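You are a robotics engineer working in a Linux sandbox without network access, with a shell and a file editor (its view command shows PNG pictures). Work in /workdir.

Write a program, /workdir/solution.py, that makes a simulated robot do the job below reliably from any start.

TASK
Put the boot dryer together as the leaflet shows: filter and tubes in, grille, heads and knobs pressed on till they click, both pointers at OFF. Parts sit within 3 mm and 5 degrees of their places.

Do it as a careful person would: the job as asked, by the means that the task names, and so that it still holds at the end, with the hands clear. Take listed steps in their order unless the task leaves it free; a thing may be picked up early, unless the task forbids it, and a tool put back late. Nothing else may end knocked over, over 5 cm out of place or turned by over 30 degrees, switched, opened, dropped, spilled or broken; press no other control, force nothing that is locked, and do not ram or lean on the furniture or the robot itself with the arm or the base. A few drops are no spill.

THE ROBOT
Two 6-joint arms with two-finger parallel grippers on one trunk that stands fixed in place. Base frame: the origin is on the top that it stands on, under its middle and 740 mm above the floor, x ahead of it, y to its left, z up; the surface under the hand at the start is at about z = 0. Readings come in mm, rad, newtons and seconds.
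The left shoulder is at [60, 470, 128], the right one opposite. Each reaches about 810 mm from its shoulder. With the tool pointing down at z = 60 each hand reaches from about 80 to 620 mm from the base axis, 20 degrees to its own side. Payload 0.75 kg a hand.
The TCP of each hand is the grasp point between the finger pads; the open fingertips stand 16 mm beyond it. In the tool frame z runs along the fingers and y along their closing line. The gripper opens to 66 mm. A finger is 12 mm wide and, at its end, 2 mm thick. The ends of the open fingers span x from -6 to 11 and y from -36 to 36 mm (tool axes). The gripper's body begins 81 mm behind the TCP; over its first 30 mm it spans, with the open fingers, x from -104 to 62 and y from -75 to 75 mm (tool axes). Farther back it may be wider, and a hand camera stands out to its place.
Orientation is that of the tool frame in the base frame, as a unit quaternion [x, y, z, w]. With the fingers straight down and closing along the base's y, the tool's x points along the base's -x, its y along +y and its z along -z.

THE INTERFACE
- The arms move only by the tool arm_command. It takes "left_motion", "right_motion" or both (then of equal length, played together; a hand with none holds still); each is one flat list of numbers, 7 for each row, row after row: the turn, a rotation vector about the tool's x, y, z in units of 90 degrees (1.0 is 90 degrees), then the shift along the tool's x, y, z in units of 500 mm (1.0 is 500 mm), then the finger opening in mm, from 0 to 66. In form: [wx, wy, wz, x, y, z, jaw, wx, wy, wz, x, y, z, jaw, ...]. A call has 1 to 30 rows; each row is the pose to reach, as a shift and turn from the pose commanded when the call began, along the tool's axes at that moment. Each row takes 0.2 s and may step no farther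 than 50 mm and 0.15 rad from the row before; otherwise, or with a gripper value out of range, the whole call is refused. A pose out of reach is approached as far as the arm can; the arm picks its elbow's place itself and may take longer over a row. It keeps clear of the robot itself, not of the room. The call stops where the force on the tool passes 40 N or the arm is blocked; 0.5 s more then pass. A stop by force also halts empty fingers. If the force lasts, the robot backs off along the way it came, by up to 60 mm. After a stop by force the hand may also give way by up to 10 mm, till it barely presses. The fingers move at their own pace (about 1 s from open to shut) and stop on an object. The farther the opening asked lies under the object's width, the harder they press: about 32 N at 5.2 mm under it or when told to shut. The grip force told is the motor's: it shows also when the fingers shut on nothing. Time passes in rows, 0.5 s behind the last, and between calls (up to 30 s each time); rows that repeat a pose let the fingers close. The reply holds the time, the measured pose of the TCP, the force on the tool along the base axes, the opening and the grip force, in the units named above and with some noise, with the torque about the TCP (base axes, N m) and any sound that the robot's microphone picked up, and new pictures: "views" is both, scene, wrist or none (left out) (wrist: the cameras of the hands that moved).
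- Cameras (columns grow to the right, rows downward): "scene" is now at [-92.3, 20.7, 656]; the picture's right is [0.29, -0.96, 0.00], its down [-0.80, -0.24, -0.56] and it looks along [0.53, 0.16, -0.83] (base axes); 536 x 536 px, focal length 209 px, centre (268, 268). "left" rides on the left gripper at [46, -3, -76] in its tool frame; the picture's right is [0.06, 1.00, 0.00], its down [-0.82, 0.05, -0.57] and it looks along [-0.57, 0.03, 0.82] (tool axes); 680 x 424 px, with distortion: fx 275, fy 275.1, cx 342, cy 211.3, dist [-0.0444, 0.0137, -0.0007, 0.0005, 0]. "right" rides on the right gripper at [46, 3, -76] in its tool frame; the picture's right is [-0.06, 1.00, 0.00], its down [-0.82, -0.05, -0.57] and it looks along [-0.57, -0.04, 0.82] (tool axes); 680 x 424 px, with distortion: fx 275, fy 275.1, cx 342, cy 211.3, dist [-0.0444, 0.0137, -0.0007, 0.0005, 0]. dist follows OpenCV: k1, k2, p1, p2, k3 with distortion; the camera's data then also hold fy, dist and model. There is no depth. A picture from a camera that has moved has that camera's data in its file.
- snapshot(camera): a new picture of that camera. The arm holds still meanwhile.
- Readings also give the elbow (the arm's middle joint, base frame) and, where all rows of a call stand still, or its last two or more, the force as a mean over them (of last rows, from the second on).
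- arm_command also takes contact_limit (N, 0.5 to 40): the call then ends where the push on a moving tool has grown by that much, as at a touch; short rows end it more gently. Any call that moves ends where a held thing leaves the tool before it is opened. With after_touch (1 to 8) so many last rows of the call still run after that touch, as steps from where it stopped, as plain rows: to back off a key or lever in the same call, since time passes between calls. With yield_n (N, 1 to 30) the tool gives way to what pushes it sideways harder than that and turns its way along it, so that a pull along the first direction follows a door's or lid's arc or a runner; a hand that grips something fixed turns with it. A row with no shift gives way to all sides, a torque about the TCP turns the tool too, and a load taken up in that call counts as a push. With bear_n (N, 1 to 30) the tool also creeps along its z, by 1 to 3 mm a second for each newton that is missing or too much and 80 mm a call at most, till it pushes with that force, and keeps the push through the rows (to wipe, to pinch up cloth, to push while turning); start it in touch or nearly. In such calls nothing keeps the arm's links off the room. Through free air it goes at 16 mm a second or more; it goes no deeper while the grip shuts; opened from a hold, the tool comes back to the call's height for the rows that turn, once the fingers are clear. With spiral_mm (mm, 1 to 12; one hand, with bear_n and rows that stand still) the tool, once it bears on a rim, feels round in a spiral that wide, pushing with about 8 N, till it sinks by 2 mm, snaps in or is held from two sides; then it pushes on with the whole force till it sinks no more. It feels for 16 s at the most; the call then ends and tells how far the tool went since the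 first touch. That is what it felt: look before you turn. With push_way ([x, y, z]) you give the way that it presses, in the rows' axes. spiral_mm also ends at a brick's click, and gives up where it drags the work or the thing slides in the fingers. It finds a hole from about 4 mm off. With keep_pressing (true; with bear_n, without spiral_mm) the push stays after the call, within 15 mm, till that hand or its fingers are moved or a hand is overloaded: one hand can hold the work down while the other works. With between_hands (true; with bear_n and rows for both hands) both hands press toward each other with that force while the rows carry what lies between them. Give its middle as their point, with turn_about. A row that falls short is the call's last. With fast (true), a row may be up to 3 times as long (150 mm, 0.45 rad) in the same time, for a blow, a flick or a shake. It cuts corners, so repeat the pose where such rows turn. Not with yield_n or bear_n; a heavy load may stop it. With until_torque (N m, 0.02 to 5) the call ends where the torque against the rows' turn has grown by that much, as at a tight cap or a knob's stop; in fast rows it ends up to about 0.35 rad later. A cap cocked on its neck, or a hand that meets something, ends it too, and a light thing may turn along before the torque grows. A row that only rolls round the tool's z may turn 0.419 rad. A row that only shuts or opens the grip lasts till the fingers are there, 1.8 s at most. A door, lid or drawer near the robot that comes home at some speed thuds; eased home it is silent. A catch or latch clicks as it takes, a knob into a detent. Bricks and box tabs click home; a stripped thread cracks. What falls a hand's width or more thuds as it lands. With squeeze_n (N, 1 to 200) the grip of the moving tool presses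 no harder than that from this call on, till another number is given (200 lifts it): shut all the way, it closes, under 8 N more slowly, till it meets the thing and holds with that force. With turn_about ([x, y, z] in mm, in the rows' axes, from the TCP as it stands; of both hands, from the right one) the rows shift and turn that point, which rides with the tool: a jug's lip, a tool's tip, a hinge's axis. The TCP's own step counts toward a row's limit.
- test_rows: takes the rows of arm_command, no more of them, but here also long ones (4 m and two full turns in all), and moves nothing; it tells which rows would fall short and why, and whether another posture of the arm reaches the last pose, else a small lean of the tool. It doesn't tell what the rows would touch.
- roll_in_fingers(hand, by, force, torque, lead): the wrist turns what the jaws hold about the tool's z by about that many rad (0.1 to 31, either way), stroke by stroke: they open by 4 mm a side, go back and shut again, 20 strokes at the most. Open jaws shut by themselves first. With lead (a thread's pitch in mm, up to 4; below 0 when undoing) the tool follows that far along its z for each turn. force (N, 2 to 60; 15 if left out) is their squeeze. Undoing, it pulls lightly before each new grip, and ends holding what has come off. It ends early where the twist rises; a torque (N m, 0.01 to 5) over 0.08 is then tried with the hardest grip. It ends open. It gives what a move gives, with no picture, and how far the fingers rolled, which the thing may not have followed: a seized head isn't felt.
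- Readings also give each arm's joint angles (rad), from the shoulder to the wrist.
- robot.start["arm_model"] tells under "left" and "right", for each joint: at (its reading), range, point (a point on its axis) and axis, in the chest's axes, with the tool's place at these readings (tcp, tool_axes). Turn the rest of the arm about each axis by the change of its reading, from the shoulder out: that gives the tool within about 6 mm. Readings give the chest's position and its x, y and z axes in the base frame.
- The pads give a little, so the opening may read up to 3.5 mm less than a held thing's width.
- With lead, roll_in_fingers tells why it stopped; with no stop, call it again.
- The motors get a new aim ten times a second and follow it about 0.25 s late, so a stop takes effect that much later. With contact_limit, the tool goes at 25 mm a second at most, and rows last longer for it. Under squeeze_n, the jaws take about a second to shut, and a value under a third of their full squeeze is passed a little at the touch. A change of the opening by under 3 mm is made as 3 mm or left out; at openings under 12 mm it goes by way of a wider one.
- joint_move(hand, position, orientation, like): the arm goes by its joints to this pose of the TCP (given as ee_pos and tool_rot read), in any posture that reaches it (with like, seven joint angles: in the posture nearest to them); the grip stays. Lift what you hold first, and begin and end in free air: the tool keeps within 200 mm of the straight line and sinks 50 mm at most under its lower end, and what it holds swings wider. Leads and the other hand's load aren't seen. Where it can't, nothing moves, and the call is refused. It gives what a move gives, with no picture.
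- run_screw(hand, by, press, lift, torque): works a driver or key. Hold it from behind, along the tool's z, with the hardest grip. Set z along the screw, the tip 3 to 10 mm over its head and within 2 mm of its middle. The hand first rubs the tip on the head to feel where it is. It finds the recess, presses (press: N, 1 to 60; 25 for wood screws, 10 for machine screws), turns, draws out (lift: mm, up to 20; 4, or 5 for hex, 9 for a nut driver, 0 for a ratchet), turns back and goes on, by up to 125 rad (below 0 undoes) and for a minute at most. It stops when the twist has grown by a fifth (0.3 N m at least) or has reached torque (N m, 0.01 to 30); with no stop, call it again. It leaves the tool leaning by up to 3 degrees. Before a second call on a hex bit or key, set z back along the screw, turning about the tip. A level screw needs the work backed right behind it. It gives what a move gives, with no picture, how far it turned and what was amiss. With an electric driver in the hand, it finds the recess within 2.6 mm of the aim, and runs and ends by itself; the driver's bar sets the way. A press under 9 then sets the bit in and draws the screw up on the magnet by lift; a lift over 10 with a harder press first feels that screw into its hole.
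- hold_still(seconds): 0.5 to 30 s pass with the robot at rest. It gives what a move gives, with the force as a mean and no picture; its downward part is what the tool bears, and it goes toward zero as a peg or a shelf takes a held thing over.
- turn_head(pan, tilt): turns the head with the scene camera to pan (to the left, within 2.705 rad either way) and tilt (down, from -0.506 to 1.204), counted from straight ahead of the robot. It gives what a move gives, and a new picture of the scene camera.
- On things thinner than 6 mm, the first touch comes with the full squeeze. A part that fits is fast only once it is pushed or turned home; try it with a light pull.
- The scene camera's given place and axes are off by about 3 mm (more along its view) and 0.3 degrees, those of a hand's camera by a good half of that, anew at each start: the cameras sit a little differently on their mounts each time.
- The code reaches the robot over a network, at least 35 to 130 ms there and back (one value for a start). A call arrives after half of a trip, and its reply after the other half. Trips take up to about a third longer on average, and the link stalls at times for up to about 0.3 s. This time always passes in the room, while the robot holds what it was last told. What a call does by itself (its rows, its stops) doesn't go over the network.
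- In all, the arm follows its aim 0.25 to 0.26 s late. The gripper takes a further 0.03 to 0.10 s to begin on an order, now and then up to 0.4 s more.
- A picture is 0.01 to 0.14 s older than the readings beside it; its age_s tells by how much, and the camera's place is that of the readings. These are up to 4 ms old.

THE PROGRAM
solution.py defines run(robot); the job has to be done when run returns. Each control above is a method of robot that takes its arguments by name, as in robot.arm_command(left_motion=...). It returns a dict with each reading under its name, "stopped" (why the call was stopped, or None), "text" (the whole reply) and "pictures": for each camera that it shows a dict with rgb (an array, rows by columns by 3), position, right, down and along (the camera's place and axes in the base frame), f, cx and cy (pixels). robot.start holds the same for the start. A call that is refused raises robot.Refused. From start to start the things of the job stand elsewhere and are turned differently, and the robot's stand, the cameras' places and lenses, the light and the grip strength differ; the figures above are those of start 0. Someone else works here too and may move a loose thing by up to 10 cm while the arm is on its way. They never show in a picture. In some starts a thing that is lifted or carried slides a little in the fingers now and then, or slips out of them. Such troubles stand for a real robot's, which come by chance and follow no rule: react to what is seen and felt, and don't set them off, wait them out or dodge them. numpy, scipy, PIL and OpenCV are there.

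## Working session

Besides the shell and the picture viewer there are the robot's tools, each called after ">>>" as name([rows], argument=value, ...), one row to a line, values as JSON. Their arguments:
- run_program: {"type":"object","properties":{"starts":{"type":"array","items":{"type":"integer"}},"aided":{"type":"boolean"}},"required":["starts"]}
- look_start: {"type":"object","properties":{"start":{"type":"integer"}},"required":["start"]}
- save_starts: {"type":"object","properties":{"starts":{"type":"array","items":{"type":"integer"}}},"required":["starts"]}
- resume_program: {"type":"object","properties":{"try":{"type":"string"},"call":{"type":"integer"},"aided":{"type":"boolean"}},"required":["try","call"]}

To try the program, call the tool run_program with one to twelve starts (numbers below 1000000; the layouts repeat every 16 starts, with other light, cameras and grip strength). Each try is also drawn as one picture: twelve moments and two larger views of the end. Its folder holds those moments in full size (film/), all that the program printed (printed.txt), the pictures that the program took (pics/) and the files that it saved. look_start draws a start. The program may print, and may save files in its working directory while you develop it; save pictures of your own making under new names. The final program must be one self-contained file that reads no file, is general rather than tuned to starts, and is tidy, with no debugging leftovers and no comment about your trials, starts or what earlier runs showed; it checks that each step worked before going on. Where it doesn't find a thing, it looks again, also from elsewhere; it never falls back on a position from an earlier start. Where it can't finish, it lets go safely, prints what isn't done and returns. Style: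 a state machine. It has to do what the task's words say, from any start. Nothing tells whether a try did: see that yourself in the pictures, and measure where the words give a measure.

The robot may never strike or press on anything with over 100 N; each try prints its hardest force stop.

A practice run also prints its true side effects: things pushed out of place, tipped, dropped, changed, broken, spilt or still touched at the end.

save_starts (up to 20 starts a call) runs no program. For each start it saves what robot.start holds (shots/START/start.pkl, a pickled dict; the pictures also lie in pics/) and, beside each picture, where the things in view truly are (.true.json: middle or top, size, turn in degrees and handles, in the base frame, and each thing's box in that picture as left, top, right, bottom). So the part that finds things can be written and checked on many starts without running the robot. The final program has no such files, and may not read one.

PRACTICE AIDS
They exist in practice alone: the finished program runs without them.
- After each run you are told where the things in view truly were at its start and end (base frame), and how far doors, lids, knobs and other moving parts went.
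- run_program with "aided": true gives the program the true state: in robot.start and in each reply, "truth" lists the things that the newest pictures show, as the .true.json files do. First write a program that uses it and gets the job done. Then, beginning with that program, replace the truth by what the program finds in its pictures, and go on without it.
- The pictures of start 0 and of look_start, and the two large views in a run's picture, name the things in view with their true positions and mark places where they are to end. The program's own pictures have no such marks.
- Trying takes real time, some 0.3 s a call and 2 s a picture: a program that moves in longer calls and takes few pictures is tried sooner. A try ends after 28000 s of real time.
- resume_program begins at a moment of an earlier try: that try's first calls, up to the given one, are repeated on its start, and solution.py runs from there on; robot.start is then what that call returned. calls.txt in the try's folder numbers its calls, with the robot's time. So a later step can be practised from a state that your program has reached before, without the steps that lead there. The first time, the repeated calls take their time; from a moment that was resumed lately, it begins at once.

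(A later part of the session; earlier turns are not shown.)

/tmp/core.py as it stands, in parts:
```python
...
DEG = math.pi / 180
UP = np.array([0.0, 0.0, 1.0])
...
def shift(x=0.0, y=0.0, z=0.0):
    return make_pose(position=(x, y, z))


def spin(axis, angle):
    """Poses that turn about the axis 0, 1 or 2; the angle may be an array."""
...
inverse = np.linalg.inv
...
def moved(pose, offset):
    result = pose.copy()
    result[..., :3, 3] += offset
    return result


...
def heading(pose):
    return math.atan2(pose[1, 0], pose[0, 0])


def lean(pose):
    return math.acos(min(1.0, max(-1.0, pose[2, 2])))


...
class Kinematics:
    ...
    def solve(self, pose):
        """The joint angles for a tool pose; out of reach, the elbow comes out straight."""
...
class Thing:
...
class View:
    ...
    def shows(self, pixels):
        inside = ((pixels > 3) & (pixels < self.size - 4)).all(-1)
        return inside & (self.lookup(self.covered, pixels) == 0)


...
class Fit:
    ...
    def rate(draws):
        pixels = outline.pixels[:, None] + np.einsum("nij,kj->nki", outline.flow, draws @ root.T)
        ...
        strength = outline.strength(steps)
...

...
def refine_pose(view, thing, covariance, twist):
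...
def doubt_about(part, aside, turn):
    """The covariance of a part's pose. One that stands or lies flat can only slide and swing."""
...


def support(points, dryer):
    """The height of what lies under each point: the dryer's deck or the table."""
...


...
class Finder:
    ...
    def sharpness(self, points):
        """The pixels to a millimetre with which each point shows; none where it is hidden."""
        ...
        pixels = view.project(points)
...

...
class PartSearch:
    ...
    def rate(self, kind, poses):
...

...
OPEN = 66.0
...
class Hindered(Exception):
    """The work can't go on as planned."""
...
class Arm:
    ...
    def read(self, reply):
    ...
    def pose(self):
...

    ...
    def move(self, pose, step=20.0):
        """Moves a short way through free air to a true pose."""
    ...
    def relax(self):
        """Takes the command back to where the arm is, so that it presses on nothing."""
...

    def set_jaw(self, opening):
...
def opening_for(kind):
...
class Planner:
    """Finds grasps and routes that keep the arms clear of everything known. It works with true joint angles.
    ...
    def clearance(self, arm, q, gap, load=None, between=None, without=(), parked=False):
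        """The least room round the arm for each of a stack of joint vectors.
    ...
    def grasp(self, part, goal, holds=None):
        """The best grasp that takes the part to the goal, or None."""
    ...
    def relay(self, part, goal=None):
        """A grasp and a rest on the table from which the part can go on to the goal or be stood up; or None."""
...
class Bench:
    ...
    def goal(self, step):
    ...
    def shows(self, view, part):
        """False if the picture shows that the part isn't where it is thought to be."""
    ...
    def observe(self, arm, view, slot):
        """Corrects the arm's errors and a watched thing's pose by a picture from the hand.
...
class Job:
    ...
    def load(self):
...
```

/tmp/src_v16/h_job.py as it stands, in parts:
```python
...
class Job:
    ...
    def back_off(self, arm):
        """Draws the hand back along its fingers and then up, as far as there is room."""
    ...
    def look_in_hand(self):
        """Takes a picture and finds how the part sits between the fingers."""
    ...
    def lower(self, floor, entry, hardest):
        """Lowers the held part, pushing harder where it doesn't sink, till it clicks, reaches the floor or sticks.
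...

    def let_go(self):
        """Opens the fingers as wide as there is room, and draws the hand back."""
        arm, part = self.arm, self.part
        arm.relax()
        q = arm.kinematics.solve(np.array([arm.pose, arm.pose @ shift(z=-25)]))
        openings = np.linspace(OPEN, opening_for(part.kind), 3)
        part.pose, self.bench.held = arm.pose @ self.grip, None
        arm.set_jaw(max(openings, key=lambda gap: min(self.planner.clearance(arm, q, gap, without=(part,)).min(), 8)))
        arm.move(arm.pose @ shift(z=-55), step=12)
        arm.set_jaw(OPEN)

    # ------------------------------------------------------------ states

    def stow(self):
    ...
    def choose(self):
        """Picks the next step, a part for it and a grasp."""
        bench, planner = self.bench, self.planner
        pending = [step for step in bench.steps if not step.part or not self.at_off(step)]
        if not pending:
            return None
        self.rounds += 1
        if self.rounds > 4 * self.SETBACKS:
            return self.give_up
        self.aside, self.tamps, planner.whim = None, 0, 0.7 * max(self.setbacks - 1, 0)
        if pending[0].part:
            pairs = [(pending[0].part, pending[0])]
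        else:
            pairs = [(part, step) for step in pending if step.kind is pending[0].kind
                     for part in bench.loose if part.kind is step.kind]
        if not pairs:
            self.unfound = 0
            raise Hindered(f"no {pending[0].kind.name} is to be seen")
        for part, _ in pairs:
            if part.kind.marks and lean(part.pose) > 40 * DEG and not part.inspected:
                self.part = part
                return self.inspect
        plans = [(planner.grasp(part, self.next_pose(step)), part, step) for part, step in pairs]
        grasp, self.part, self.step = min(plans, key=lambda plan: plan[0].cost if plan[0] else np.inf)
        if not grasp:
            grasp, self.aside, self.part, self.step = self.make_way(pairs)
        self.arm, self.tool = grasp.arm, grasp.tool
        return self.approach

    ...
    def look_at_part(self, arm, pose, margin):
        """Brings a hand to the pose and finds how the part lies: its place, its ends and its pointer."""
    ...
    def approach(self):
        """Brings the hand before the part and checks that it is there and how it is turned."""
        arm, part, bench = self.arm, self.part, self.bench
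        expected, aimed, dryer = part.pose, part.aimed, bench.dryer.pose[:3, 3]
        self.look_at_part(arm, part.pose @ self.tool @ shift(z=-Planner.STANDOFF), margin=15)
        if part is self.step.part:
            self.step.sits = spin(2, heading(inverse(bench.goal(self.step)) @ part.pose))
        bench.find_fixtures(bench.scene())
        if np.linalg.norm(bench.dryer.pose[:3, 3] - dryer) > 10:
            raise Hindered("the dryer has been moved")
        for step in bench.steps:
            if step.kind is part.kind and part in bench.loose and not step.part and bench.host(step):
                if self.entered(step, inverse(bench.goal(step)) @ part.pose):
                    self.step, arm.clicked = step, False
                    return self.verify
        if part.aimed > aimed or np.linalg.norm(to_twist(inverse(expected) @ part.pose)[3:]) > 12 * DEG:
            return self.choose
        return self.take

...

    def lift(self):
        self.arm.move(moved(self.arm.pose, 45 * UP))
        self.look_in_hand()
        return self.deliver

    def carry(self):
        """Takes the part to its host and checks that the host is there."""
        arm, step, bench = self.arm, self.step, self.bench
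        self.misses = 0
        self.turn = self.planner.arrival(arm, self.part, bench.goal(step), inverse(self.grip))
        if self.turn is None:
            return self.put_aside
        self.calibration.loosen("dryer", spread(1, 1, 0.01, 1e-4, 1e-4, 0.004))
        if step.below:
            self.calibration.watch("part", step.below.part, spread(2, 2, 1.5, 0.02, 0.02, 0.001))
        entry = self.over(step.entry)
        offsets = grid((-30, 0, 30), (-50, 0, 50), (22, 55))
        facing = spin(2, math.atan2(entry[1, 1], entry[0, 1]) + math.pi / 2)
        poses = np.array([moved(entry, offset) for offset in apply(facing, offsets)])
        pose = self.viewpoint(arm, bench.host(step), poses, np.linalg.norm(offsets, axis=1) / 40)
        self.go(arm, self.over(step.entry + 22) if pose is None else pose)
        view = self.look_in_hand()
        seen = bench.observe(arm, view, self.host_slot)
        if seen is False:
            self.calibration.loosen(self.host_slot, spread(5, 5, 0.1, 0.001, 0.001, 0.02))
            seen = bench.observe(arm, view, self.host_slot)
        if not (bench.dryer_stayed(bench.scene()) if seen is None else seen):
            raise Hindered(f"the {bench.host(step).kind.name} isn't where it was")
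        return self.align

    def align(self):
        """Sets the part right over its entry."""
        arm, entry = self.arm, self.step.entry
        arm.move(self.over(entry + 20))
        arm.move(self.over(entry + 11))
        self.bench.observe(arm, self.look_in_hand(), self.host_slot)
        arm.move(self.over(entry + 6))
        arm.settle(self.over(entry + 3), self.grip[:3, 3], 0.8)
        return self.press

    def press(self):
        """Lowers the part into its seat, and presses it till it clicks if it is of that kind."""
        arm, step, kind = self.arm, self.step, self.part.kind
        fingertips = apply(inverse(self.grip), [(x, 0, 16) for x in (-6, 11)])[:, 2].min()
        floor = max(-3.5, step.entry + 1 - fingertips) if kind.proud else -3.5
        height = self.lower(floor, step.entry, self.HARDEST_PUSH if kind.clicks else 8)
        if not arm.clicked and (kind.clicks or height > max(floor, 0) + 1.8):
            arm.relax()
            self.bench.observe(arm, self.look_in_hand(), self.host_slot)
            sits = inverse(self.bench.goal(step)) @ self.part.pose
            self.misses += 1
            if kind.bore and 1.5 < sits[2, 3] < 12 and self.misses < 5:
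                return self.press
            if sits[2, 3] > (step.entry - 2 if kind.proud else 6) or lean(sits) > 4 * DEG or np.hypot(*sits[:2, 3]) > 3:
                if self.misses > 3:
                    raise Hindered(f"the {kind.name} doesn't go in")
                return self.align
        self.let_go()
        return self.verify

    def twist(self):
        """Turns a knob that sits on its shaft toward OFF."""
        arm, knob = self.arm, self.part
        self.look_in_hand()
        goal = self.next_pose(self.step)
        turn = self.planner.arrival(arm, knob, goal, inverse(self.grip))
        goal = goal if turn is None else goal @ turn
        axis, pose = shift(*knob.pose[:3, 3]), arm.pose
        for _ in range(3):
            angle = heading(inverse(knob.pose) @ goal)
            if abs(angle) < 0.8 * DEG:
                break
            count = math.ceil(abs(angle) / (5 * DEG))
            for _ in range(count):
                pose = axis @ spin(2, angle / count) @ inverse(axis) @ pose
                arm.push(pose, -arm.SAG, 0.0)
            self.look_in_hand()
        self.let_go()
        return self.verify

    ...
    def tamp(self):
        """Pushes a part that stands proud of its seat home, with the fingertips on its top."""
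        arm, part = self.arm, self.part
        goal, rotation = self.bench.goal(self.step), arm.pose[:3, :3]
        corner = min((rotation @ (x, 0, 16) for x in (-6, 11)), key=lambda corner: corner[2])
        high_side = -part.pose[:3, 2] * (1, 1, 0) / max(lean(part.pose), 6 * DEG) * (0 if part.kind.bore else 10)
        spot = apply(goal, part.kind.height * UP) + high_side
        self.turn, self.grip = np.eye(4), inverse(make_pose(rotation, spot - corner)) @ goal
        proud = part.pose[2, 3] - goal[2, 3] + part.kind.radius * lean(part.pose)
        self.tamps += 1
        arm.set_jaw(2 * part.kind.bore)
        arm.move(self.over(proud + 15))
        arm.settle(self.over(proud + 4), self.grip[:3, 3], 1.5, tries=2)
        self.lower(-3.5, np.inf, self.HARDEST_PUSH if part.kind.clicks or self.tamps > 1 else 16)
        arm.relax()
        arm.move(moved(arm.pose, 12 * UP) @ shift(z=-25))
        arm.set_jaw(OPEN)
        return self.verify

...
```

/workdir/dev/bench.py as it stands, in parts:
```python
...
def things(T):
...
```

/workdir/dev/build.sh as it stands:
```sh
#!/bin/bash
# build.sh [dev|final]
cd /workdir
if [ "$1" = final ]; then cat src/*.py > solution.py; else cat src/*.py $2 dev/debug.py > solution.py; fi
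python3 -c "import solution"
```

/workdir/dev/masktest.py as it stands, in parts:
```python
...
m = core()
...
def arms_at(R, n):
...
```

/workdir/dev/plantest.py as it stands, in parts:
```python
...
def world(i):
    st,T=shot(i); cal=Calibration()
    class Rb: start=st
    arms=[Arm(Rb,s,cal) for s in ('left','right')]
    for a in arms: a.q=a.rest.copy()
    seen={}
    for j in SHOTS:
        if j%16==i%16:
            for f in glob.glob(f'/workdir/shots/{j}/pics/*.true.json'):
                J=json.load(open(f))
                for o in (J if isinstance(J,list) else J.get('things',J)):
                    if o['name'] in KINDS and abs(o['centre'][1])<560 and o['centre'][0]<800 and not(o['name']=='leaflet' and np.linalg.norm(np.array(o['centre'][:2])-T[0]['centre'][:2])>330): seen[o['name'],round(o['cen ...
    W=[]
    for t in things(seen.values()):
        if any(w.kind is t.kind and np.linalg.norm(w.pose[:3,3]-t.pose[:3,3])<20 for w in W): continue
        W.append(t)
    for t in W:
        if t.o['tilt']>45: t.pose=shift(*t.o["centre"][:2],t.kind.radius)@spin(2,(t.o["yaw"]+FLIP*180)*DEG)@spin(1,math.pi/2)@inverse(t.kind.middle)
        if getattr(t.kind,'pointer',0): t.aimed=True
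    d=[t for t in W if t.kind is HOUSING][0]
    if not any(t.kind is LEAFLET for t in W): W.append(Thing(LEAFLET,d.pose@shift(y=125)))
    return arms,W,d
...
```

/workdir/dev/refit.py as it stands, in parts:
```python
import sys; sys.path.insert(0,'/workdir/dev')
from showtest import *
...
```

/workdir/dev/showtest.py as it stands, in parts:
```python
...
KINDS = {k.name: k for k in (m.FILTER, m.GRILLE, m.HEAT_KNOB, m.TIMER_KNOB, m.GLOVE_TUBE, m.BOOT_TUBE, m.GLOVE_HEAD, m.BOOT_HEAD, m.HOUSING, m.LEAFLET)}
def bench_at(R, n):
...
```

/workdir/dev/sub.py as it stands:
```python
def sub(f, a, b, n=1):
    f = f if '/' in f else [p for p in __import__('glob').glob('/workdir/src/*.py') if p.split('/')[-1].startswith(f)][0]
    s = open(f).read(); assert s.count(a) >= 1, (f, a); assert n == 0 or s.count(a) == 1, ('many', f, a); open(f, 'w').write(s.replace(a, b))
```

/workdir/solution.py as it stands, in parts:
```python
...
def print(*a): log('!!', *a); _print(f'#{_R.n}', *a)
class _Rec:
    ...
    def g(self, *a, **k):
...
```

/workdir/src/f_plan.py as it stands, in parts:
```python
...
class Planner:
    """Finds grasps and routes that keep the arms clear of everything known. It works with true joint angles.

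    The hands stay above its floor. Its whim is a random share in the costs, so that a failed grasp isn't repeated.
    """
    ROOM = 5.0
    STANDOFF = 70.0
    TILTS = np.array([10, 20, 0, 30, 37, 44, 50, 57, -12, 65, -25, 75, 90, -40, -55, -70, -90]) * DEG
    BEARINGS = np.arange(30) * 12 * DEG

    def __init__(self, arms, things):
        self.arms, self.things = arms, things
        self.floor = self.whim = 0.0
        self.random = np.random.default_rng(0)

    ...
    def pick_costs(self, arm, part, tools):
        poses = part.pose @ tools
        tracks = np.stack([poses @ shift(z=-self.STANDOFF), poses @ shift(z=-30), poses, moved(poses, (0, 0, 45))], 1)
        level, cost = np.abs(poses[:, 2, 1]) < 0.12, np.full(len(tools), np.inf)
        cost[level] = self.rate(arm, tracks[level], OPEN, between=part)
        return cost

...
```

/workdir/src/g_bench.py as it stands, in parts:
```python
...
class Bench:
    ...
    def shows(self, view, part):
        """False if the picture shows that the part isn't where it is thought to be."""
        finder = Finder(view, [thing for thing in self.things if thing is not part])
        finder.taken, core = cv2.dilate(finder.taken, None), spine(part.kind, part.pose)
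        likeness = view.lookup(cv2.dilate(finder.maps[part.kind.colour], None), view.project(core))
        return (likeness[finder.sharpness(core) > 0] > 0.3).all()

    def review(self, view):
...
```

View /tmp/a.png

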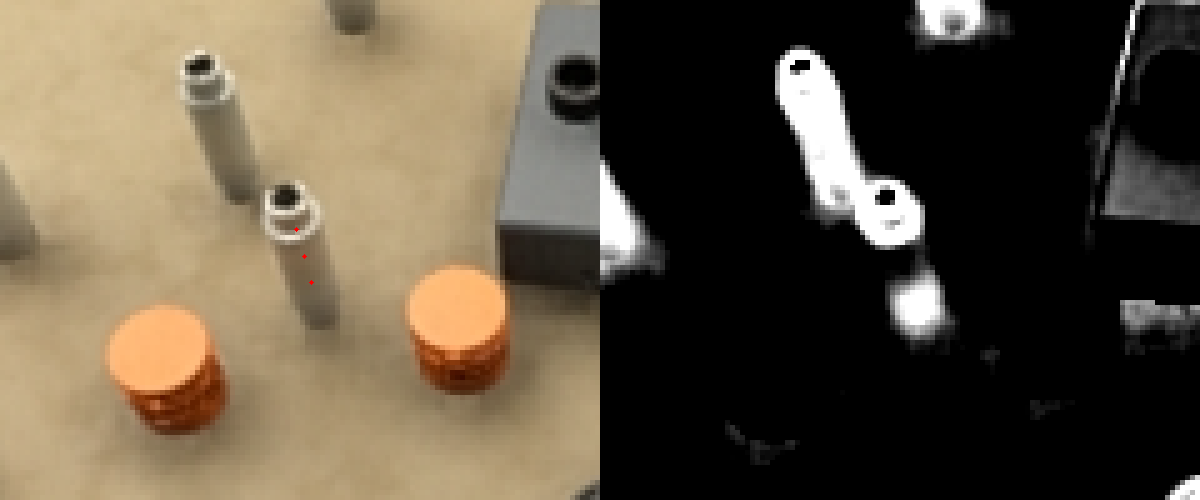

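```bash
cd /workdir; cat > /tmp/p.py <<'EOF'
import sys; sys.path.insert(0, '/workdir/dev')
from sub import sub
sub('g', '''        return (likeness[finder.sharpness(core) > 0] > 0.3).all()
''', '''        if (likeness[finder.sharpness(core) > 0] > 0.3).all():
            return True
        fit = refine_pose(view, part, doubt_about(part, 2, 0.02), np.zeros(6))
        return bool(fit) and fit.score > 0.35
''')
sub('f', '''    The hands stay above its floor. Its whim is a random share in the costs, so that a failed grasp isn't repeated.
''', '''    The hands stay above its floor. Its whim is a random share in the costs, so that a failed grasp isn't repeated,
    and its daring is how much less room than usual will do to pick a part up.
''')
sub('f', 'self.floor = self.whim = 0.0', 'self.floor = self.whim = self.daring = 0.0')
sub('f', 'self.rate(arm, tracks[level], OPEN, between=part)', 'self.rate(arm, tracks[level], opening_for(part.kind), self.daring, between=part)')
sub('h', '''        self.aside, self.tamps, planner.whim = None, 0, 0.7 * max(self.setbacks - 1, 0)
''', '''        self.aside, self.tamps, self.misses = None, 0, 0
        planner.whim, planner.daring = 0.7 * max(self.setbacks - 1, 0), min(2.0 * max(self.setbacks - 1, 0), 6)
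        pending.sort(key=lambda step: bool(step.part) and not step.part.aimed)
''')
sub('h', '''    def let_go(self):
        """Opens the fingers as wide as there is room, and draws the hand back."""
        arm, part = self.arm, self.part
        arm.relax()
        q = arm.kinematics.solve(np.array([arm.pose, arm.pose @ shift(z=-25)]))
        openings = np.linspace(OPEN, opening_for(part.kind), 3)
        part.pose, self.bench.held = arm.pose @ self.grip, None
        arm.set_jaw(max(openings, key=lambda gap: min(self.planner.clearance(arm, q, gap, without=(part,)).min(), 8)))
        arm.move(arm.pose @ shift(z=-55), step=12)
        arm.set_jaw(OPEN)
''', '''    def open_up(self, pose, way=0.0):
        """Opens the fingers as wide as there is room for, at a pose and on that much of the way back from it."""
        arm, part = self.arm, self.part
        q = arm.kinematics.solve(np.array([pose @ shift(z=-back) for back in np.linspace(0, way, 4)]))
        opening = max(np.linspace(OPEN, opening_for(part.kind), 3),
                      key=lambda gap: min(self.planner.clearance(arm, q, gap, without=(part,)).min(), 8))
        if opening != arm.jaw:
            arm.set_jaw(opening)

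    def let_go(self):
        """Opens the fingers and draws the hand back."""
        arm = self.arm
        arm.relax()
        self.part.pose, self.bench.held = arm.pose @ self.grip, None
        self.open_up(arm.pose, 55)
        arm.move(arm.pose @ shift(z=-55), step=12)
        self.open_up(arm.pose)
''')
sub('h', '''        self.look_at_part(arm, part.pose @ self.tool @ shift(z=-Planner.STANDOFF), margin=15)
''', '''        self.open_up(part.pose @ self.tool, Planner.STANDOFF)
        self.look_at_part(arm, part.pose @ self.tool @ shift(z=-Planner.STANDOFF), margin=15)
''')
sub('h', '''    def lift(self):
        self.arm.move(''', '''    def lift(self):
        """Lifts the part. One that lay on the deck may have turned a knob, so the pointers are to be read again."""
        if support(self.arm.pose[:3, 3], self.bench.dryer):
            for step in self.bench.steps:
                if step.part:
                    step.part.aimed = False
        self.arm.move(''')
sub('h', '''        self.misses = 0
        self.turn = self.planner.arrival''', '''        self.turn = self.planner.arrival''')
sub('h', '''        """Sets the part right over its entry."""
        arm, entry = self.arm, self.step.entry
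''', '''        """Sets the part right over its entry or, after misses, at further points of a spiral round it."""
        arm, entry = self.arm, self.step.entry
        radius, bearing = 1.4 * math.sqrt(max(self.misses - 1, 0) % 9), 2.4 * self.misses
        self.turn = spin(2, bearing) @ shift(radius) @ spin(2, heading(self.turn) - bearing)
''')
s = open('/workdir/src/h_job.py').read()
a, b = s.index("        height = self.lower(floor, step.entry"), s.index("    def twist(self):")
s = s[:a] + '''        for _ in range(4):
            height = self.lower(floor, step.entry, self.HARDEST_PUSH if kind.clicks else 8)
            missed = not arm.clicked and not (kind.proud and height < max(floor, 0) + 1.8)
            if not missed:
                break
            arm.relax()
            self.bench.observe(arm, self.look_in_hand(), self.host_slot)
            sits = inverse(self.bench.goal(step)) @ self.part.pose
            height, slant = sits[2, 3], lean(sits)
            missed = height > (step.entry - 2 if kind.proud else 6) or slant > 4 * DEG or np.hypot(*sits[:2, 3]) > 3
            if not kind.bore or height > 12 or (height < 1.5 and slant < 1.5 * DEG):
                break
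            self.turn = spin(2, heading(self.turn))
        if not missed:
            self.let_go()
            return self.verify
        self.misses += 1
        if self.misses % 5 == 0:
            raise Hindered(f"the {kind.name} doesn't go in")
        return self.align

''' + s[b:]
open('/workdir/src/h_job.py', 'w').write(s)
sub('h', '''        arm.move(moved(arm.pose, 12 * UP) @ shift(z=-25))
        arm.set_jaw(OPEN)
''', '''        arm.move(moved(arm.pose, 12 * UP) @ shift(z=-25))
        self.open_up(arm.pose)
''')
sub('h', '''            arm.set_jaw(OPEN)
            arm.move(arm.pose @ shift(z=-30))
''', '''            self.open_up(arm.pose, 30)
            arm.move(arm.pose @ shift(z=-30))
''')
sub('h', '''                else:
                    arm.set_jaw(OPEN)
                    self.back_off(arm)
''', '''                    continue
                if arm is self.arm and self.part:
                    self.open_up(arm.pose)
                self.back_off(arm)
''')
EOF
python /tmp/p.py; grep -n "set_jaw" src/*.py; cat dev/plantest.py | head -50
```

```text
src/e_arm.py:225:    def set_jaw(self, opening):
src/h_job.py:173:            arm.set_jaw(opening)
src/h_job.py:365:        arm.set_jaw(0)
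src/h_job.py:502:        arm.set_jaw(2 * part.kind.bore)
from bench import *
from core import *
import time
from multiprocessing import Pool
def world(i):
    st,T=shot(i); cal=Calibration()
    class Rb: start=st
    arms=[Arm(Rb,s,cal) for s in ('left','right')]
    for a in arms: a.q=a.rest.copy()
    seen={}
    for j in SHOTS:
        if j%16==i%16:
            for f in glob.glob(f'/workdir/shots/{j}/pics/*.true.json'):
                J=json.load(open(f))
                for o in (J if isinstance(J,list) else J.get('things',J)):
                    if o['name'] in KINDS and abs(o['centre'][1])<560 and o['centre'][0]<800 and not(o['name']=='leaflet' and np.linalg.norm(np.array(o['centre'][:2])-T[0]['centre'][:2])>330): seen[o['name'],round(o['centre'][0]/8),round(o['centre'][1]/8)]=o
    W=[]
    for t in things(seen.values()):
        if any(w.kind is t.kind and np.linalg.norm(w.pose[:3,3]-t.pose[:3,3])<20 for w in W): continue
        W.append(t)
    for t in W:
        if t.o['tilt']>45: t.pose=shift(*t.o["centre"][:2],t.kind.radius)@spin(2,(t.o["yaw"]+FLIP*180)*DEG)@spin(1,math.pi/2)@inverse(t.kind.middle)
        if getattr(t.kind,'pointer',0): t.aimed=True
    d=[t for t in W if t.kind is HOUSING][0]
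    if not any(t.kind is LEAFLET for t in W): W.append(Thing(LEAFLET,d.pose@shift(y=125)))
    return arms,W,d
FLIP=int(os.environ.get('FLIP',0))
def one(i):
    arms,W,d=world(i); P=Planner(arms,W); done=[]; line='%2d n=%d'%(i,len(W)); t0=time.time()
    S=[(FILTER,[(0,-38,66)]),(GRILLE,[(0,-38,66)]),(HEAT_KNOB,[(-68,-48,66)]),(TIMER_KNOB,[(68,-48,66)]),(GLOVE_TUBE,[(-124,3,66),(124,3,66)]),(BOOT_TUBE,[(-60,43,66),(60,43,66)]),(GLOVE_HEAD,[(-124,3,160.4),(124,3,160.4)]),(BOOT_HEAD,[(-60,43,215.2),(60,43,215.2)])]
    for k,seats in S:
        for it in range(6):
            if not seats: break
            O=[(P.grasp(p,d.pose@shift(*s)),p,s) for p in W if p.kind is k and p not in done for s in seats]
            if not O: line+=' absent'; break
            G=[o for o in O if o[0]]
            if G:
                g,p,s=min(G,key=lambda o:o[0].cost); turn=P.arrival(g.arm,p,d.pose@shift(*s),g.tool); p.pose=d.pose@shift(*s); done.append(p); seats.remove(s)
                line+=' %s%d/%.0f'%(g.arm.side[0],round(180-lean(g.tool)/DEG),g.cost)+('t%.0f'%(heading(turn)/DEG) if p.aimed and abs(heading(turn))>.01 else '')
            else:
                for _,p,s in O:
                    r=P.relay(p,d.pose@shift(*s))
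                    if r: p.pose=r[1]; line+=' [relay %s %s%d %s%s]'%(k.name,r[0].arm.side[0],round(180-lean(r[0].tool)/DEG),r[1][:2,3].round(),'L'*int(lean(r[1])>1)); break
                else:
                    line+=' [NONE %s]'%k.name; break
    return line+' t=%.0f'%(time.time()-t0)
if __name__=='__main__':
    with Pool(2) as p:
        for l in p.imap(one,[int(a) for a in sys.argv[1:]] or range(16)): print(l,flush=True)
```

```bash
cd /workdir; cat > /tmp/p.py <<'EOF'
import sys; sys.path.insert(0, '/workdir/dev')
from sub import sub
sub('h', '''            self.turn = spin(2, heading(self.turn))
''', '''            self.turn = shift(*sits[:2, 3]) @ spin(2, heading(self.turn))
''')
sub('h', "or slant > 4 * DEG or np.hypot(*sits[:2, 3]) > 3\n", "or slant > 4 * DEG or np.hypot(*sits[:2, 3]) > 5\n")
sub('h', '''        """Lowers the part into its seat, and presses it till it clicks if it is of that kind."""
''', '''        """Lowers the part into its seat: till it clicks if it is of that kind, and a tube till it stands upright."""
''')
EOF
python /tmp/p.py; cat > /tmp/t.py <<'EOF'
import sys, time; sys.path.insert(0,'/workdir/dev')
from showtest import *
R = Run('018_start35'); S = pickle.load(open(R.dir + '/states.pkl', 'rb')); st = [s for s in S if s[0] <= 348][-1]
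r, arms, cal = arms_at(R, 348); things = [m.Thing(KINDS[k], p) for k, p in st[2]]
dryer = things[0]; part = [t for t in things if t.kind is m.GLOVE_TUBE and m.lean(t.pose) > 1][0]
P = m.Planner(arms, things); goal = dryer.pose @ m.shift(124, 3, 66)
for P.daring in (0, 2, 4, 6):
    t = time.time(); g = P.grasp(part, goal); rl = P.relay(part, goal)
    print(P.daring, g and (g.arm.side, g.cost), rl and (rl[0].arm.side, round(rl[0].cost, 1), m.lean(rl[0].tool) / m.DEG, rl[1][:3, 3], m.lean(rl[1])), round(time.time() - t, 1))
# shows() on the tinted tube, and on vacated places
R = Run('018_start36')
for n in [n for n, c in R.files if c == 'scene' and 90 < n < 480][::3]:
    b, v = bench_at(R, n); print(n, [p.kind.name for p in b.things if p.kind not in (m.HOUSING, m.LEAFLET) and p.pose[2, 3] < 30 and not b.shows(v, p)], end=' ')
b, v = bench_at(R, 98); rng = np.random.default_rng(0); bad = tot = 0
for p in [p for p in b.things if p.kind not in (m.HOUSING, m.LEAFLET) and p.pose[2, 3] < 30]:
    keep = p.pose
    for k in range(12):
        a = rng.uniform(0, 6.3); p.pose = m.moved(keep, rng.uniform(25, 90) * np.array([np.cos(a), np.sin(a), 0])); tot += 1; bad += bool(b.shows(v, p))
    p.pose = keep
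print('\nmoved but shown', bad, tot)
EOF
python /tmp/t.py; dev/build.sh final; cp solution.py /tmp/core.py; cd dev; python plantest.py 2>&1 | cut -c1-200
```

```text
0 None None 0.5
2 None None 0.5
4 ('left', np.float64(27.240427449836563)) ('left', np.float64(28.1), 122.99999999999999, array([ 220., -120.,    0.]), 0.0) 0.7
6 ('left', np.float64(27.240427449836563)) ('left', np.float64(28.1), 122.99999999999999, array([ 220., -120.,    0.]), 0.0) 0.7
98 [] 164 ['glove tube'] 199 [] 382 [] 433 ['glove tube'] 469 [] 
moved but shown 20 132
 0 n=14 l10/6 l20/6 l20/7 r10/7 l10/3 l44/4 l20/4 l55/7 l10/4 r10/4 l37/4 l65/8 t=6
 1 n=14 l10/6 l10/6 l10/7 l10/7 l10/3 l20/3 l10/3 l20/3 r10/4 l10/4 l20/4 l20/4 t=4
 2 n=14 l10/6 l10/6 l20/7 l20/7 l20/3 l44/4 l20/3 l50/7 l10/4 r20/4 l30/4 l57/7 t=6
 3 n=14 l10/6 l20/6 l10/7 r10/7 l20/3 l37/4 l20/3 l40/7 l20/4 r20/4 l30/4 l50/6 t=6
 4 n=14 l10/6 r20/6 l30/7 r10/7 l10/3 l50/4 l20/3 l55/8 l10/4 r20/4 l37/4 r44/5 t=6
 5 n=14 l20/6 r20/6 r20/7 l20/15t60 l10/3 l44/4 l10/3 l40/7 l10/4 r10/4 l20/3 r44/5 t=5
 6 n=14 l20/6 l20/5 l10/7 r10/7 l10/3 l44/4 l20/3 l50/7 l20/4 r20/4 l30/4 l57/7 t=6
 7 n=14 l10/6 l10/6 l20/7 l10/7 l20/3 l10/3 l10/3 l10/3 l10/4 r30/4 l10/3 l20/4 t=4
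 8 n=14 l10/6 l10/6 l10/7 r10/7 l20/3 [relay glove tube l90 [105. -60.]L] r90/9 l10/3 [relay boot tube l90 [ 78. -60.]L] r70/9 r20/4 l37/5 l10/4 l30/4 t=7
 9 n=14 l10/6 l20/5 l10/7 r20/7 l10/3 l44/4 l20/3 l50/7 l10/4 r10/4 r37/4 l37/4 t=6
10 n=14 l10/6 l10/6 l10/7 r10/7 l10/3 l30/3 l10/3 l20/3 l20/4 r20/4 l10/3 l30/4 t=4
11 n=14 l10/6 l10/6 l30/7 r10/7 l10/3 l37/4 l20/3 l44/7 l10/4 r20/4 l37/4 r50/5 t=6
12 n=14 l10/6 l20/6 l10/7 r20/7 l10/3 l37/6 l10/3 l20/4 l10/4 r20/4 l20/4 l37/6 t=5
13 n=14 l10/6 r20/5 r25/10 r10/7 l10/3 l44/7 l20/3 l55/7 l10/4 r10/4 l37/4 [relay boot head l10 [280. 300.]] l65/8 t=7
14 n=14 l10/6 l10/6 l10/7 l10/7 l10/3 l30/3 l10/3 l20/3 l10/4 r30/4 l20/4 l30/4 t=5
15 n=14 l20/6 l20/6 l10/7 r10/7 l10/3 l44/4 l20/3 l55/7 r10/4 l10/4 l30/4 r50/5 t=6
```

```bash
cd /workdir; cat > /tmp/t.py <<'EOF'
import sys, time; sys.path.insert(0,'/workdir/dev')
from showtest import *
T, F = [], []; rng = np.random.default_rng(0)
for name in ('018_start36', '018_start33', '018_start38', '018_start39'):
  R = Run(name)
  for n in [n for n, c in R.files if c == 'scene' and 90 < n < 480][::3]:
    b, v = bench_at(R, n)
    for p in [p for p in b.things if p.kind not in (m.HOUSING, m.LEAFLET) and p.pose[2, 3] < 30]:
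        v.blockers = [t for t in b.things if t is not p]; keep = p.pose
        f = m.refine_pose(v, p, m.doubt_about(p, 2, 0.02), np.zeros(6))
        if f: T.append((f.score, f.matched))
        if name == '018_start36' and abs(p.pose[0, 3] - 294) < 3 and p.kind is m.GLOVE_TUBE: print(n, round(f.score, 2), round(f.matched, 2), f.count, end=' | ')
        a = rng.uniform(0, 6.3); p.pose = m.moved(keep, rng.uniform(25, 90) * np.array([np.cos(a), np.sin(a), 0]))
        f = m.refine_pose(v, p, m.doubt_about(p, 2, 0.02), np.zeros(6)); p.pose = keep
        if f: F.append((f.score, f.matched))
print(); print(len(T), np.percentile(T, [1, 5, 20, 50], axis=0).T, np.percentile(F, [50, 80, 95, 99], axis=0).T)
EOF
python /tmp/t.py
```

```text
98 0.35 0.66 406 | 164 0.35 0.71 406 | Traceback (most recent call last):
  File "/tmp/t.py", line 12, in <module>
    if name == '018_start36' and abs(p.pose[0, 3] - 294) < 3 and p.kind is m.GLOVE_TUBE: print(n, round(f.score, 2), round(f.matched, 2), f.count, end=' | ')
                                                                                                        ^^^^^^^
AttributeError: 'NoneType' object has no attribute 'score'
```

```bash
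cd /workdir; sed -i "s/if name == '018_start36' and/if f and name == '018_start36' and/" /tmp/t.py; python /tmp/t.py
```

```text
98 0.35 0.66 406 | 164 0.35 0.71 406 | 433 0.34 0.66 406 | 469 0.35 0.67 406 | 
196 [[0.29 0.31 0.35 0.47]
 [0.62 0.67 0.76 0.92]] [[0.08 0.12 0.18 0.25]
 [0.2  0.33 0.48 0.57]]
```

```bash
cd /workdir; python - <<'EOF'
import sys; sys.path.insert(0, '/workdir/dev')
from sub import sub
sub('g', "fit.score > 0.35", "fit.matched > 0.55")
EOF
dev/build.sh dev; python -c "import ast;ast.parse(open('solution.py').read())"; cat dev/sab.py
```

```text
# ================= drop test (development) =================
_dropped, _lift, _srng = set(), Job.lift, []
def lift(self):
    state = _lift(self)
    if not _srng: _srng.append(np.random.default_rng(int(abs(self.robot.start['left_ee_pos'][0] * 1000 + self.robot.start['right_ee_pos'][1] * 10)) + SAB_SEED))
    rng, arm, key = _srng[0], self.arm, self.bench.steps.index(self.step)
    if self.aside is not None or key in _dropped or self.part.kind.name not in SAB_KINDS: return state
    _dropped.add(key)
    self.turn = self.planner.arrival(arm, self.part, self.bench.goal(self.step), inverse(self.grip))
    route = self.turn is not None and self.planner.route(arm, self.over(self.step.entry + 25), arm.gap, self.load, without=(self.part,))
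    if not route: return state
    poses = []; arm.play = poses.extend; arm.travel(route); del arm.play
    k = max(2, int(len(poses) * rng.uniform(0.2, 1.05))); arm.play(poses[:k]); angle = 0
    if rng.uniform() < SAB_TUMBLE:
        for a in rng.permutation([-80, -65, -50, 50, 65, 80]):
            for rise in (0, 40, 80):
                P = moved(arm.pose, rise * UP) @ spin(1, a * DEG)
                if not angle and self.planner.rate(arm, np.array([[blend(arm.pose, P, s) for s in (0.3, 0.6, 1)]]), arm.gap, load=self.load, without=(self.part,))[0] < np.inf:
                    arm.move(P); angle = a
    arm.jaw = OPEN; arm.play([arm.command] * 3 if angle else (poses[k:k + 3] + [poses[min(k + 2, len(poses) - 1)]] * 3))
    print('DROP', self.part.kind.name, f'{k}/{len(poses)} angle {angle} from', (arm.pose @ self.grip)[:3, 3].round(), [(o['centre'], o['tilt']) for o in _R.truth if o['name'] == self.part.kind.name])
    raise Slipped('dropped')
Job.lift = lift
SAB_KINDS = 'air filter, filter grille, heat knob, timer knob, glove tube, boot tube, glove head, boot head'
SAB_SEED, SAB_TUMBLE = 0, 0.4
```

>>> run_program(starts=[40,41,42,43,44,45,46,47], aided=true)

```text
start 40: the program ran to its end; ended at 918 s after 579 calls; force stops 0; side effects: none; picture: runs/019_start40/film.png
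truly, at the start (base frame, mm): dryer base middle [372.0, 100.0, 44.0], turned -82.0 degrees; air filter middle [63.0, 226.0, 11.0], turned -128.0 degrees; boot tube middle [258.0, 341.0, 20.0], turned -145.0 degrees; boot tube middle [433.0, 339.0, 83.0], turned 18.0 degrees; glove tube middle [324.0, 438.0, 16.0], turned -67.0 degrees; glove tube middle [364.0, 355.0, 55.0], turned -80.0 degrees; filter grille middle [81.0, 70.0, 14.0], turned -91.0 degrees; heat knob middle [121.0, -49.0, 11.0], turned -71.0 degrees; timer knob middle [215.0, -61.0, 11.0], turned 21.0 degrees; boot head middle [212.0, 236.0, 25.0], turned -80.0 degrees; boot head middle [215.0, 316.0, 25.0], turned -2.0 degrees; glove head middle [215.0, -221.0, 23.0], turned -143.0 degrees; glove head middle [201.0, 136.0, 23.0], turned 172.0 degrees; leaflet middle [619.0, 99.0, 133.0], turned -92.0 degrees
truly, at the end (base frame, mm): dryer base middle [372.0, 100.0, 44.0], turned -82.0 degrees; boot tube middle [425.0, 46.0, 149.0], turned -144.0 degrees; boot tube middle [409.0, 165.0, 149.0], turned 7.0 degrees; glove tube middle [394.0, -22.0, 121.0], turned -71.0 degrees; glove tube middle [361.0, 223.0, 121.0], turned -90.0 degrees; filter grille middle [337.0, 95.0, 80.0], turned -78.0 degrees; heat knob middle [318.0, 161.0, 77.0], turned -82.0 degrees; timer knob middle [336.0, 26.0, 77.0], turned -84.0 degrees; boot head middle [425.0, 46.0, 241.0], turned -167.0 degrees; boot head middle [409.0, 165.0, 241.0], turned -121.0 degrees; glove head middle [361.0, 223.0, 183.0], turned -106.0 degrees; glove head middle [394.0, -22.0, 183.0], turned 152.0 degrees
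#26 take: the air filter isn't where it was
#579 The boot dryer is put together.
calls 579 cpu 74

start 41: the program ran to its end; ended at 838 s after 616 calls; force stops 0; side effects: none; picture: runs/019_start41/film.png
truly, at the start (base frame, mm): dryer base middle [427.0, 27.0, 44.0], turned -98.0 degrees; air filter middle [194.0, 76.0, 11.0], turned 176.0 degrees; boot tube middle [364.0, 387.0, 83.0], turned -152.0 degrees; boot tube middle [416.0, 240.0, 83.0], turned -72.0 degrees; glove tube middle [253.0, 294.0, 55.0], turned -70.0 degrees; glove tube middle [348.0, 282.0, 55.0], turned -71.0 degrees; filter grille middle [155.0, -18.0, 14.0], turned -79.0 degrees; heat knob middle [265.0, -21.0, 11.0], turned 128.0 degrees; timer knob middle [205.0, -139.0, 11.0], turned 139.0 degrees; boot head middle [142.0, 148.0, 25.0], turned -170.0 degrees; boot head middle [168.0, 289.0, 25.0], turned 115.0 degrees; glove head middle [70.0, -222.0, 23.0], turned -59.0 degrees; glove head middle [273.0, 70.0, 23.0], turned -12.0 degrees; leaflet middle [662.0, 65.0, 133.0], turned -92.0 degrees
truly, at the end (base frame, mm): dryer base middle [427.0, 27.0, 44.0], turned -98.0 degrees; boot tube middle [480.0, 80.0, 149.0], turned -180.0 degrees; boot tube middle [462.0, -39.0, 149.0], turned 23.0 degrees; glove tube middle [450.0, 149.0, 121.0], turned -72.0 degrees; glove tube middle [414.0, -96.0, 121.0], turned -168.0 degrees; filter grille middle [391.0, 33.0, 80.0], turned -43.0 degrees; heat knob middle [391.0, 101.0, 77.0], turned -100.0 degrees; timer knob middle [371.0, -33.0, 77.0], turned -97.0 degrees; boot head middle [463.0, -38.0, 240.0], turned 127.0 degrees; boot head middle [480.0, 80.0, 240.0], turned 29.0 degrees; glove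 head middle [414.0, -96.0, 183.0], turned -158.0 degrees; glove head middle [450.0, 149.0, 183.0], turned 9.0 degrees
#616 The boot dryer is put together.
calls 616 cpu 65

start 42: the program ran to its end; ended at 1672 s after 932 calls; force stops 0; side effects: none; picture: runs/019_start42/film.png
truly, at the start (base frame, mm): dryer base middle [361.0, 88.0, 44.0], turned -91.0 degrees; air filter middle [44.0, 193.0, 11.0], turned 8.0 degrees; boot tube middle [287.0, 490.0, 83.0], turned 126.0 degrees; boot tube middle [431.0, 310.0, 83.0], turned 124.0 degrees; glove tube middle [333.0, 415.0, 55.0], turned -91.0 degrees; glove tube middle [206.0, 264.0, 55.0], turned -89.0 degrees; filter grille middle [195.0, 85.0, 14.0], turned -93.0 degrees; heat knob middle [185.0, -43.0, 11.0], turned -52.0 degrees; timer knob middle [277.0, -158.0, 11.0], turned -28.0 degrees; boot head middle [107.0, 108.0, 25.0], turned -142.0 degrees; boot head middle [214.0, 357.0, 25.0], turned 176.0 degrees; glove head middle [245.0, -269.0, 23.0], turned -48.0 degrees; glove head middle [117.0, -21.0, 23.0], turned -156.0 degrees; leaflet middle [587.0, 140.0, 133.0], turned -92.0 degrees
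truly, at the end (base frame, mm): dryer base middle [361.0, 88.0, 44.0], turned -91.0 degrees; air filter middle [326.0, 89.0, 77.0], turned 48.0 degrees; boot tube middle [405.0, 27.0, 149.0], turned 90.0 degrees; boot tube middle [408.0, 147.0, 149.0], turned 105.0 degrees; glove tube middle [364.0, -37.0, 121.0], turned 141.0 degrees; glove tube middle [369.0, 212.0, 121.0], turned -84.0 degrees; filter grille middle [325.0, 89.0, 80.0], turned -71.0 degrees; heat knob middle [317.0, 157.0, 77.0], turned -92.0 degrees; timer knob middle [314.0, 21.0, 77.0], turned -91.0 degrees; boot head middle [408.0, 147.0, 240.0], turned -101.0 degrees; boot head middle [405.0, 27.0, 240.0], turned -94.0 degrees; glove head middle [369.0, 212.0, 183.0], turned 3.0 degrees; glove head middle [364.0, -37.0, 183.0], turned 174.0 degrees
#170 verify: the filter grille doesn't sit in its place
#205 choose: no filter grille is to be seen
#288 carry: the part slipped out of the fingers
#292 verify: the heat knob doesn't sit in its place
#437 take: the timer knob isn't where it was
#519 approach: the glove tube isn't where it was
#932 The boot dryer is put together.
calls 932 cpu 140

start 43: the program ran to its end; ended at 945 s after 613 calls; force stops 0; side effects: none; picture: runs/019_start43/film.png
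truly, at the start (base frame, mm): dryer base middle [435.0, 41.0, 44.0], turned -100.0 degrees; air filter middle [257.0, 196.0, 11.0], turned -16.0 degrees; boot tube middle [486.0, 402.0, 83.0], turned -114.0 degrees; boot tube middle [397.0, 272.0, 83.0], turned -14.0 degrees; glove tube middle [332.0, 343.0, 55.0], turned -9.0 degrees; glove tube middle [268.0, 310.0, 55.0], turned -44.0 degrees; filter grille middle [264.0, 108.0, 14.0], turned -76.0 degrees; heat knob middle [272.0, -133.0, 11.0], turned -27.0 degrees; timer knob middle [171.0, -140.0, 11.0], turned 95.0 degrees; boot head middle [164.0, 160.0, 25.0], turned -172.0 degrees; boot head middle [88.0, 272.0, 25.0], turned -77.0 degrees; glove head middle [127.0, -63.0, 23.0], turned -115.0 degrees; glove head middle [197.0, -31.0, 23.0], turned -84.0 degrees; leaflet middle [669.0, 61.0, 133.0], turned -89.0 degrees
truly, at the end (base frame, mm): dryer base middle [435.0, 41.0, 44.0], turned -100.0 degrees; boot tube middle [469.0, -26.0, 149.0], turned 136.0 degrees; boot tube middle [489.0, 92.0, 149.0], turned -29.0 degrees; glove tube middle [418.0, -82.0, 121.0], turned 50.0 degrees; glove tube middle [461.0, 162.0, 121.0], turned -75.0 degrees; filter grille middle [399.0, 47.0, 80.0], turned -67.0 degrees; heat knob middle [401.0, 116.0, 77.0], turned -100.0 degrees; timer knob middle [378.0, -18.0, 77.0], turned -99.0 degrees; boot head middle [489.0, 92.0, 240.0], turned 100.0 degrees; boot head middle [469.0, -26.0, 240.0], turned -118.0 degrees; glove head middle [418.0, -82.0, 183.0], turned -179.0 degrees; glove head middle [461.0, 162.0, 183.0], turned -39.0 degrees
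#207 carry: the part slipped out of the fingers
#613 The boot dryer is put together.
calls 613 cpu 73

start 44: the program ran to its end; ended at 755 s after 557 calls; force stops 0; side effects: none; picture: runs/019_start44/film.png
truly, at the start (base frame, mm): dryer base middle [403.0, 96.0, 44.0], turned -95.0 degrees; air filter middle [240.0, 314.0, 11.0], turned -125.0 degrees; boot tube middle [353.0, 488.0, 83.0], turned 89.0 degrees; boot tube middle [363.0, 372.0, 83.0], turned 179.0 degrees; glove tube middle [249.0, 434.0, 55.0], turned 59.0 degrees; glove tube middle [395.0, 303.0, 55.0], turned -60.0 degrees; filter grille middle [221.0, 23.0, 14.0], turned -174.0 degrees; heat knob middle [254.0, -57.0, 11.0], turned -79.0 degrees; timer knob middle [201.0, -166.0, 11.0], turned -8.0 degrees; boot head middle [159.0, 192.0, 25.0], turned -106.0 degrees; boot head middle [165.0, 367.0, 25.0], turned 157.0 degrees; glove head middle [291.0, -165.0, 23.0], turned -143.0 degrees; glove head middle [118.0, -1.0, 23.0], turned 138.0 degrees; leaflet middle [626.0, 99.0, 133.0], turned -91.0 degrees
truly, at the end (base frame, mm): dryer base middle [403.0, 96.0, 44.0], turned -95.0 degrees; boot tube middle [443.0, 33.0, 149.0], turned 54.0 degrees; boot tube middle [453.0, 152.0, 149.0], turned 156.0 degrees; glove tube middle [418.0, 220.0, 121.0], turned -59.0 degrees; glove tube middle [398.0, -28.0, 121.0], turned 49.0 degrees; filter grille middle [367.0, 99.0, 80.0], turned -148.0 degrees; heat knob middle [363.0, 168.0, 77.0], turned -93.0 degrees; timer knob middle [351.0, 32.0, 77.0], turned -94.0 degrees; boot head middle [453.0, 152.0, 240.0], turned -32.0 degrees; boot head middle [443.0, 32.0, 240.0], turned -70.0 degrees; glove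 head middle [398.0, -28.0, 183.0], turned -178.0 degrees; glove head middle [418.0, 220.0, 183.0], turned -173.0 degrees
#557 The boot dryer is put together.
calls 557 cpu 63

start 45: the program ran to its end; ended at 1036 s after 689 calls; force stops 0; side effects: none; picture: runs/019_start45/film.png
truly, at the start (base frame, mm): dryer base middle [431.0, 14.0, 44.0], turned -89.0 degrees; air filter middle [199.0, 273.0, 11.0], turned -50.0 degrees; boot tube middle [429.0, 462.0, 83.0], turned -173.0 degrees; boot tube middle [422.0, 335.0, 83.0], turned -27.0 degrees; glove tube middle [291.0, 298.0, 55.0], turned -25.0 degrees; glove tube middle [455.0, 231.0, 55.0], turned -130.0 degrees; filter grille middle [181.0, 90.0, 14.0], turned -15.0 degrees; heat knob middle [216.0, -137.0, 11.0], turned 64.0 degrees; timer knob middle [285.0, -102.0, 11.0], turned -114.0 degrees; boot head middle [283.0, 102.0, 25.0], turned 77.0 degrees; boot head middle [221.0, 374.0, 25.0], turned -83.0 degrees; glove head middle [227.0, -246.0, 23.0], turned -126.0 degrees; glove head middle [285.0, -19.0, 23.0], turned -126.0 degrees; leaflet middle [664.0, -4.0, 133.0], turned -90.0 degrees
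truly, at the end (base frame, mm): dryer base middle [431.0, 14.0, 44.0], turned -89.0 degrees; boot tube middle [475.0, 75.0, 149.0], turned 148.0 degrees; boot tube middle [478.0, -45.0, 149.0], turned 52.0 degrees; glove tube middle [434.0, 138.0, 121.0], turned -27.0 degrees; glove tube middle [439.0, -109.0, 121.0], turned -171.0 degrees; filter grille middle [395.0, 14.0, 80.0], turned -31.0 degrees; heat knob middle [384.0, 81.0, 77.0], turned -89.0 degrees; timer knob middle [387.0, -55.0, 77.0], turned -89.0 degrees; boot head middle [476.0, 75.0, 241.0], turned -1.0 degrees; boot head middle [477.0, -45.0, 240.0], turned -172.0 degrees; glove head middle [439.0, -109.0, 183.0], turned -94.0 degrees; glove head middle [434.0, 138.0, 183.0], turned -142.0 degrees
#572 approach: the boot head isn't where it was
#689 The boot dryer is put together.
calls 689 cpu 83

start 46: the program ran to its end; ended at 1386 s after 671 calls; force stops 0; side effects: none; picture: runs/019_start46/film.png
truly, at the start (base frame, mm): dryer base middle [400.0, 113.0, 44.0], turned -91.0 degrees; air filter middle [146.0, 269.0, 11.0], turned -97.0 degrees; boot tube middle [339.0, 413.0, 83.0], turned 56.0 degrees; boot tube middle [449.0, 338.0, 83.0], turned 1.0 degrees; glove tube middle [271.0, 383.0, 55.0], turned 73.0 degrees; glove tube middle [227.0, 198.0, 55.0], turned 58.0 degrees; filter grille middle [256.0, 80.0, 14.0], turned 88.0 degrees; heat knob middle [98.0, -40.0, 11.0], turned 77.0 degrees; timer knob middle [165.0, -117.0, 11.0], turned -167.0 degrees; boot head middle [78.0, 184.0, 25.0], turned -8.0 degrees; boot head middle [35.0, 273.0, 25.0], turned -93.0 degrees; glove head middle [214.0, -53.0, 23.0], turned 14.0 degrees; glove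 head middle [124.0, 84.0, 23.0], turned -157.0 degrees
truly, at the end (base frame, mm): dryer base middle [402.0, 114.0, 44.0], turned -92.0 degrees; boot tube middle [442.0, 151.0, 159.0], turned 62.0 degrees; boot tube middle [446.0, 53.0, 149.0], turned -5.0 degrees; glove tube middle [404.0, -10.0, 121.0], turned -94.0 degrees; filter grille middle [366.0, 115.0, 80.0], turned 57.0 degrees; heat knob middle [358.0, 183.0, 77.0], turned -92.0 degrees; timer knob middle [354.0, 47.0, 77.0], turned -90.0 degrees; boot head middle [78.0, 184.0, 25.0], turned -8.0 degrees; boot head middle [35.0, 273.0, 25.0], turned -93.0 degrees; glove head middle [214.0, -53.0, 23.0], turned 14.0 degrees; glove head middle [124.0, 84.0, 23.0], turned -157.0 degrees
#468 choose: no glove tube is to be seen
#498 choose: no glove tube is to be seen
#528 choose: no glove tube is to be seen
#558 choose: no glove tube is to be seen
#585 choose: no glove tube is to be seen
#613 choose: no glove tube is to be seen
#642 choose: no glove tube is to be seen
#671 choose: no glove tube is to be seen
#671 Not done: heat knob, timer knob, glove tube, glove head, glove head, boot head, boot head
calls 671 cpu 185

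start 47: the program ran to its end; ended at 1012 s after 602 calls; force stops 0; side effects: none; picture: runs/019_start47/film.png
truly, at the start (base frame, mm): dryer base middle [412.0, 18.0, 44.0], turned -90.0 degrees; air filter middle [317.0, 239.0, 11.0], turned -54.0 degrees; boot tube middle [469.0, 414.0, 83.0], turned -72.0 degrees; boot tube middle [470.0, 285.0, 83.0], turned 84.0 degrees; glove tube middle [310.0, 327.0, 55.0], turned 49.0 degrees; glove tube middle [408.0, 250.0, 55.0], turned -84.0 degrees; filter grille middle [261.0, 33.0, 14.0], turned -78.0 degrees; heat knob middle [122.0, 28.0, 11.0], turned 43.0 degrees; timer knob middle [187.0, -72.0, 11.0], turned 17.0 degrees; boot head middle [201.0, 144.0, 25.0], turned -74.0 degrees; boot head middle [73.0, 276.0, 25.0], turned -114.0 degrees; glove head middle [79.0, -169.0, 23.0], turned 164.0 degrees; glove head middle [263.0, -63.0, 23.0], turned -139.0 degrees; leaflet middle [652.0, 142.0, 133.0], turned -87.0 degrees
truly, at the end (base frame, mm): dryer base middle [412.0, 17.0, 44.0], turned -90.0 degrees; air filter middle [376.0, 17.0, 77.0], turned -60.0 degrees; boot tube middle [456.0, -42.0, 149.0], turned 6.0 degrees; boot tube middle [457.0, 77.0, 149.0], turned 65.0 degrees; glove tube middle [417.0, 142.0, 121.0], turned 31.0 degrees; glove tube middle [417.0, -106.0, 121.0], turned -139.0 degrees; filter grille middle [376.0, 18.0, 80.0], turned -97.0 degrees; heat knob middle [366.0, 86.0, 77.0], turned -91.0 degrees; timer knob middle [366.0, -50.0, 77.0], turned -91.0 degrees; boot head middle [457.0, 77.0, 240.0], turned -165.0 degrees; boot head middle [456.0, -42.0, 240.0], turned -169.0 degrees; glove head middle [417.0, -106.0, 183.0], turned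 120.0 degrees; glove head middle [417.0, 142.0, 183.0], turned -157.0 degrees
#51 take: the air filter isn't where it was
#602 The boot dryer is put together.
calls 602 cpu 105
```

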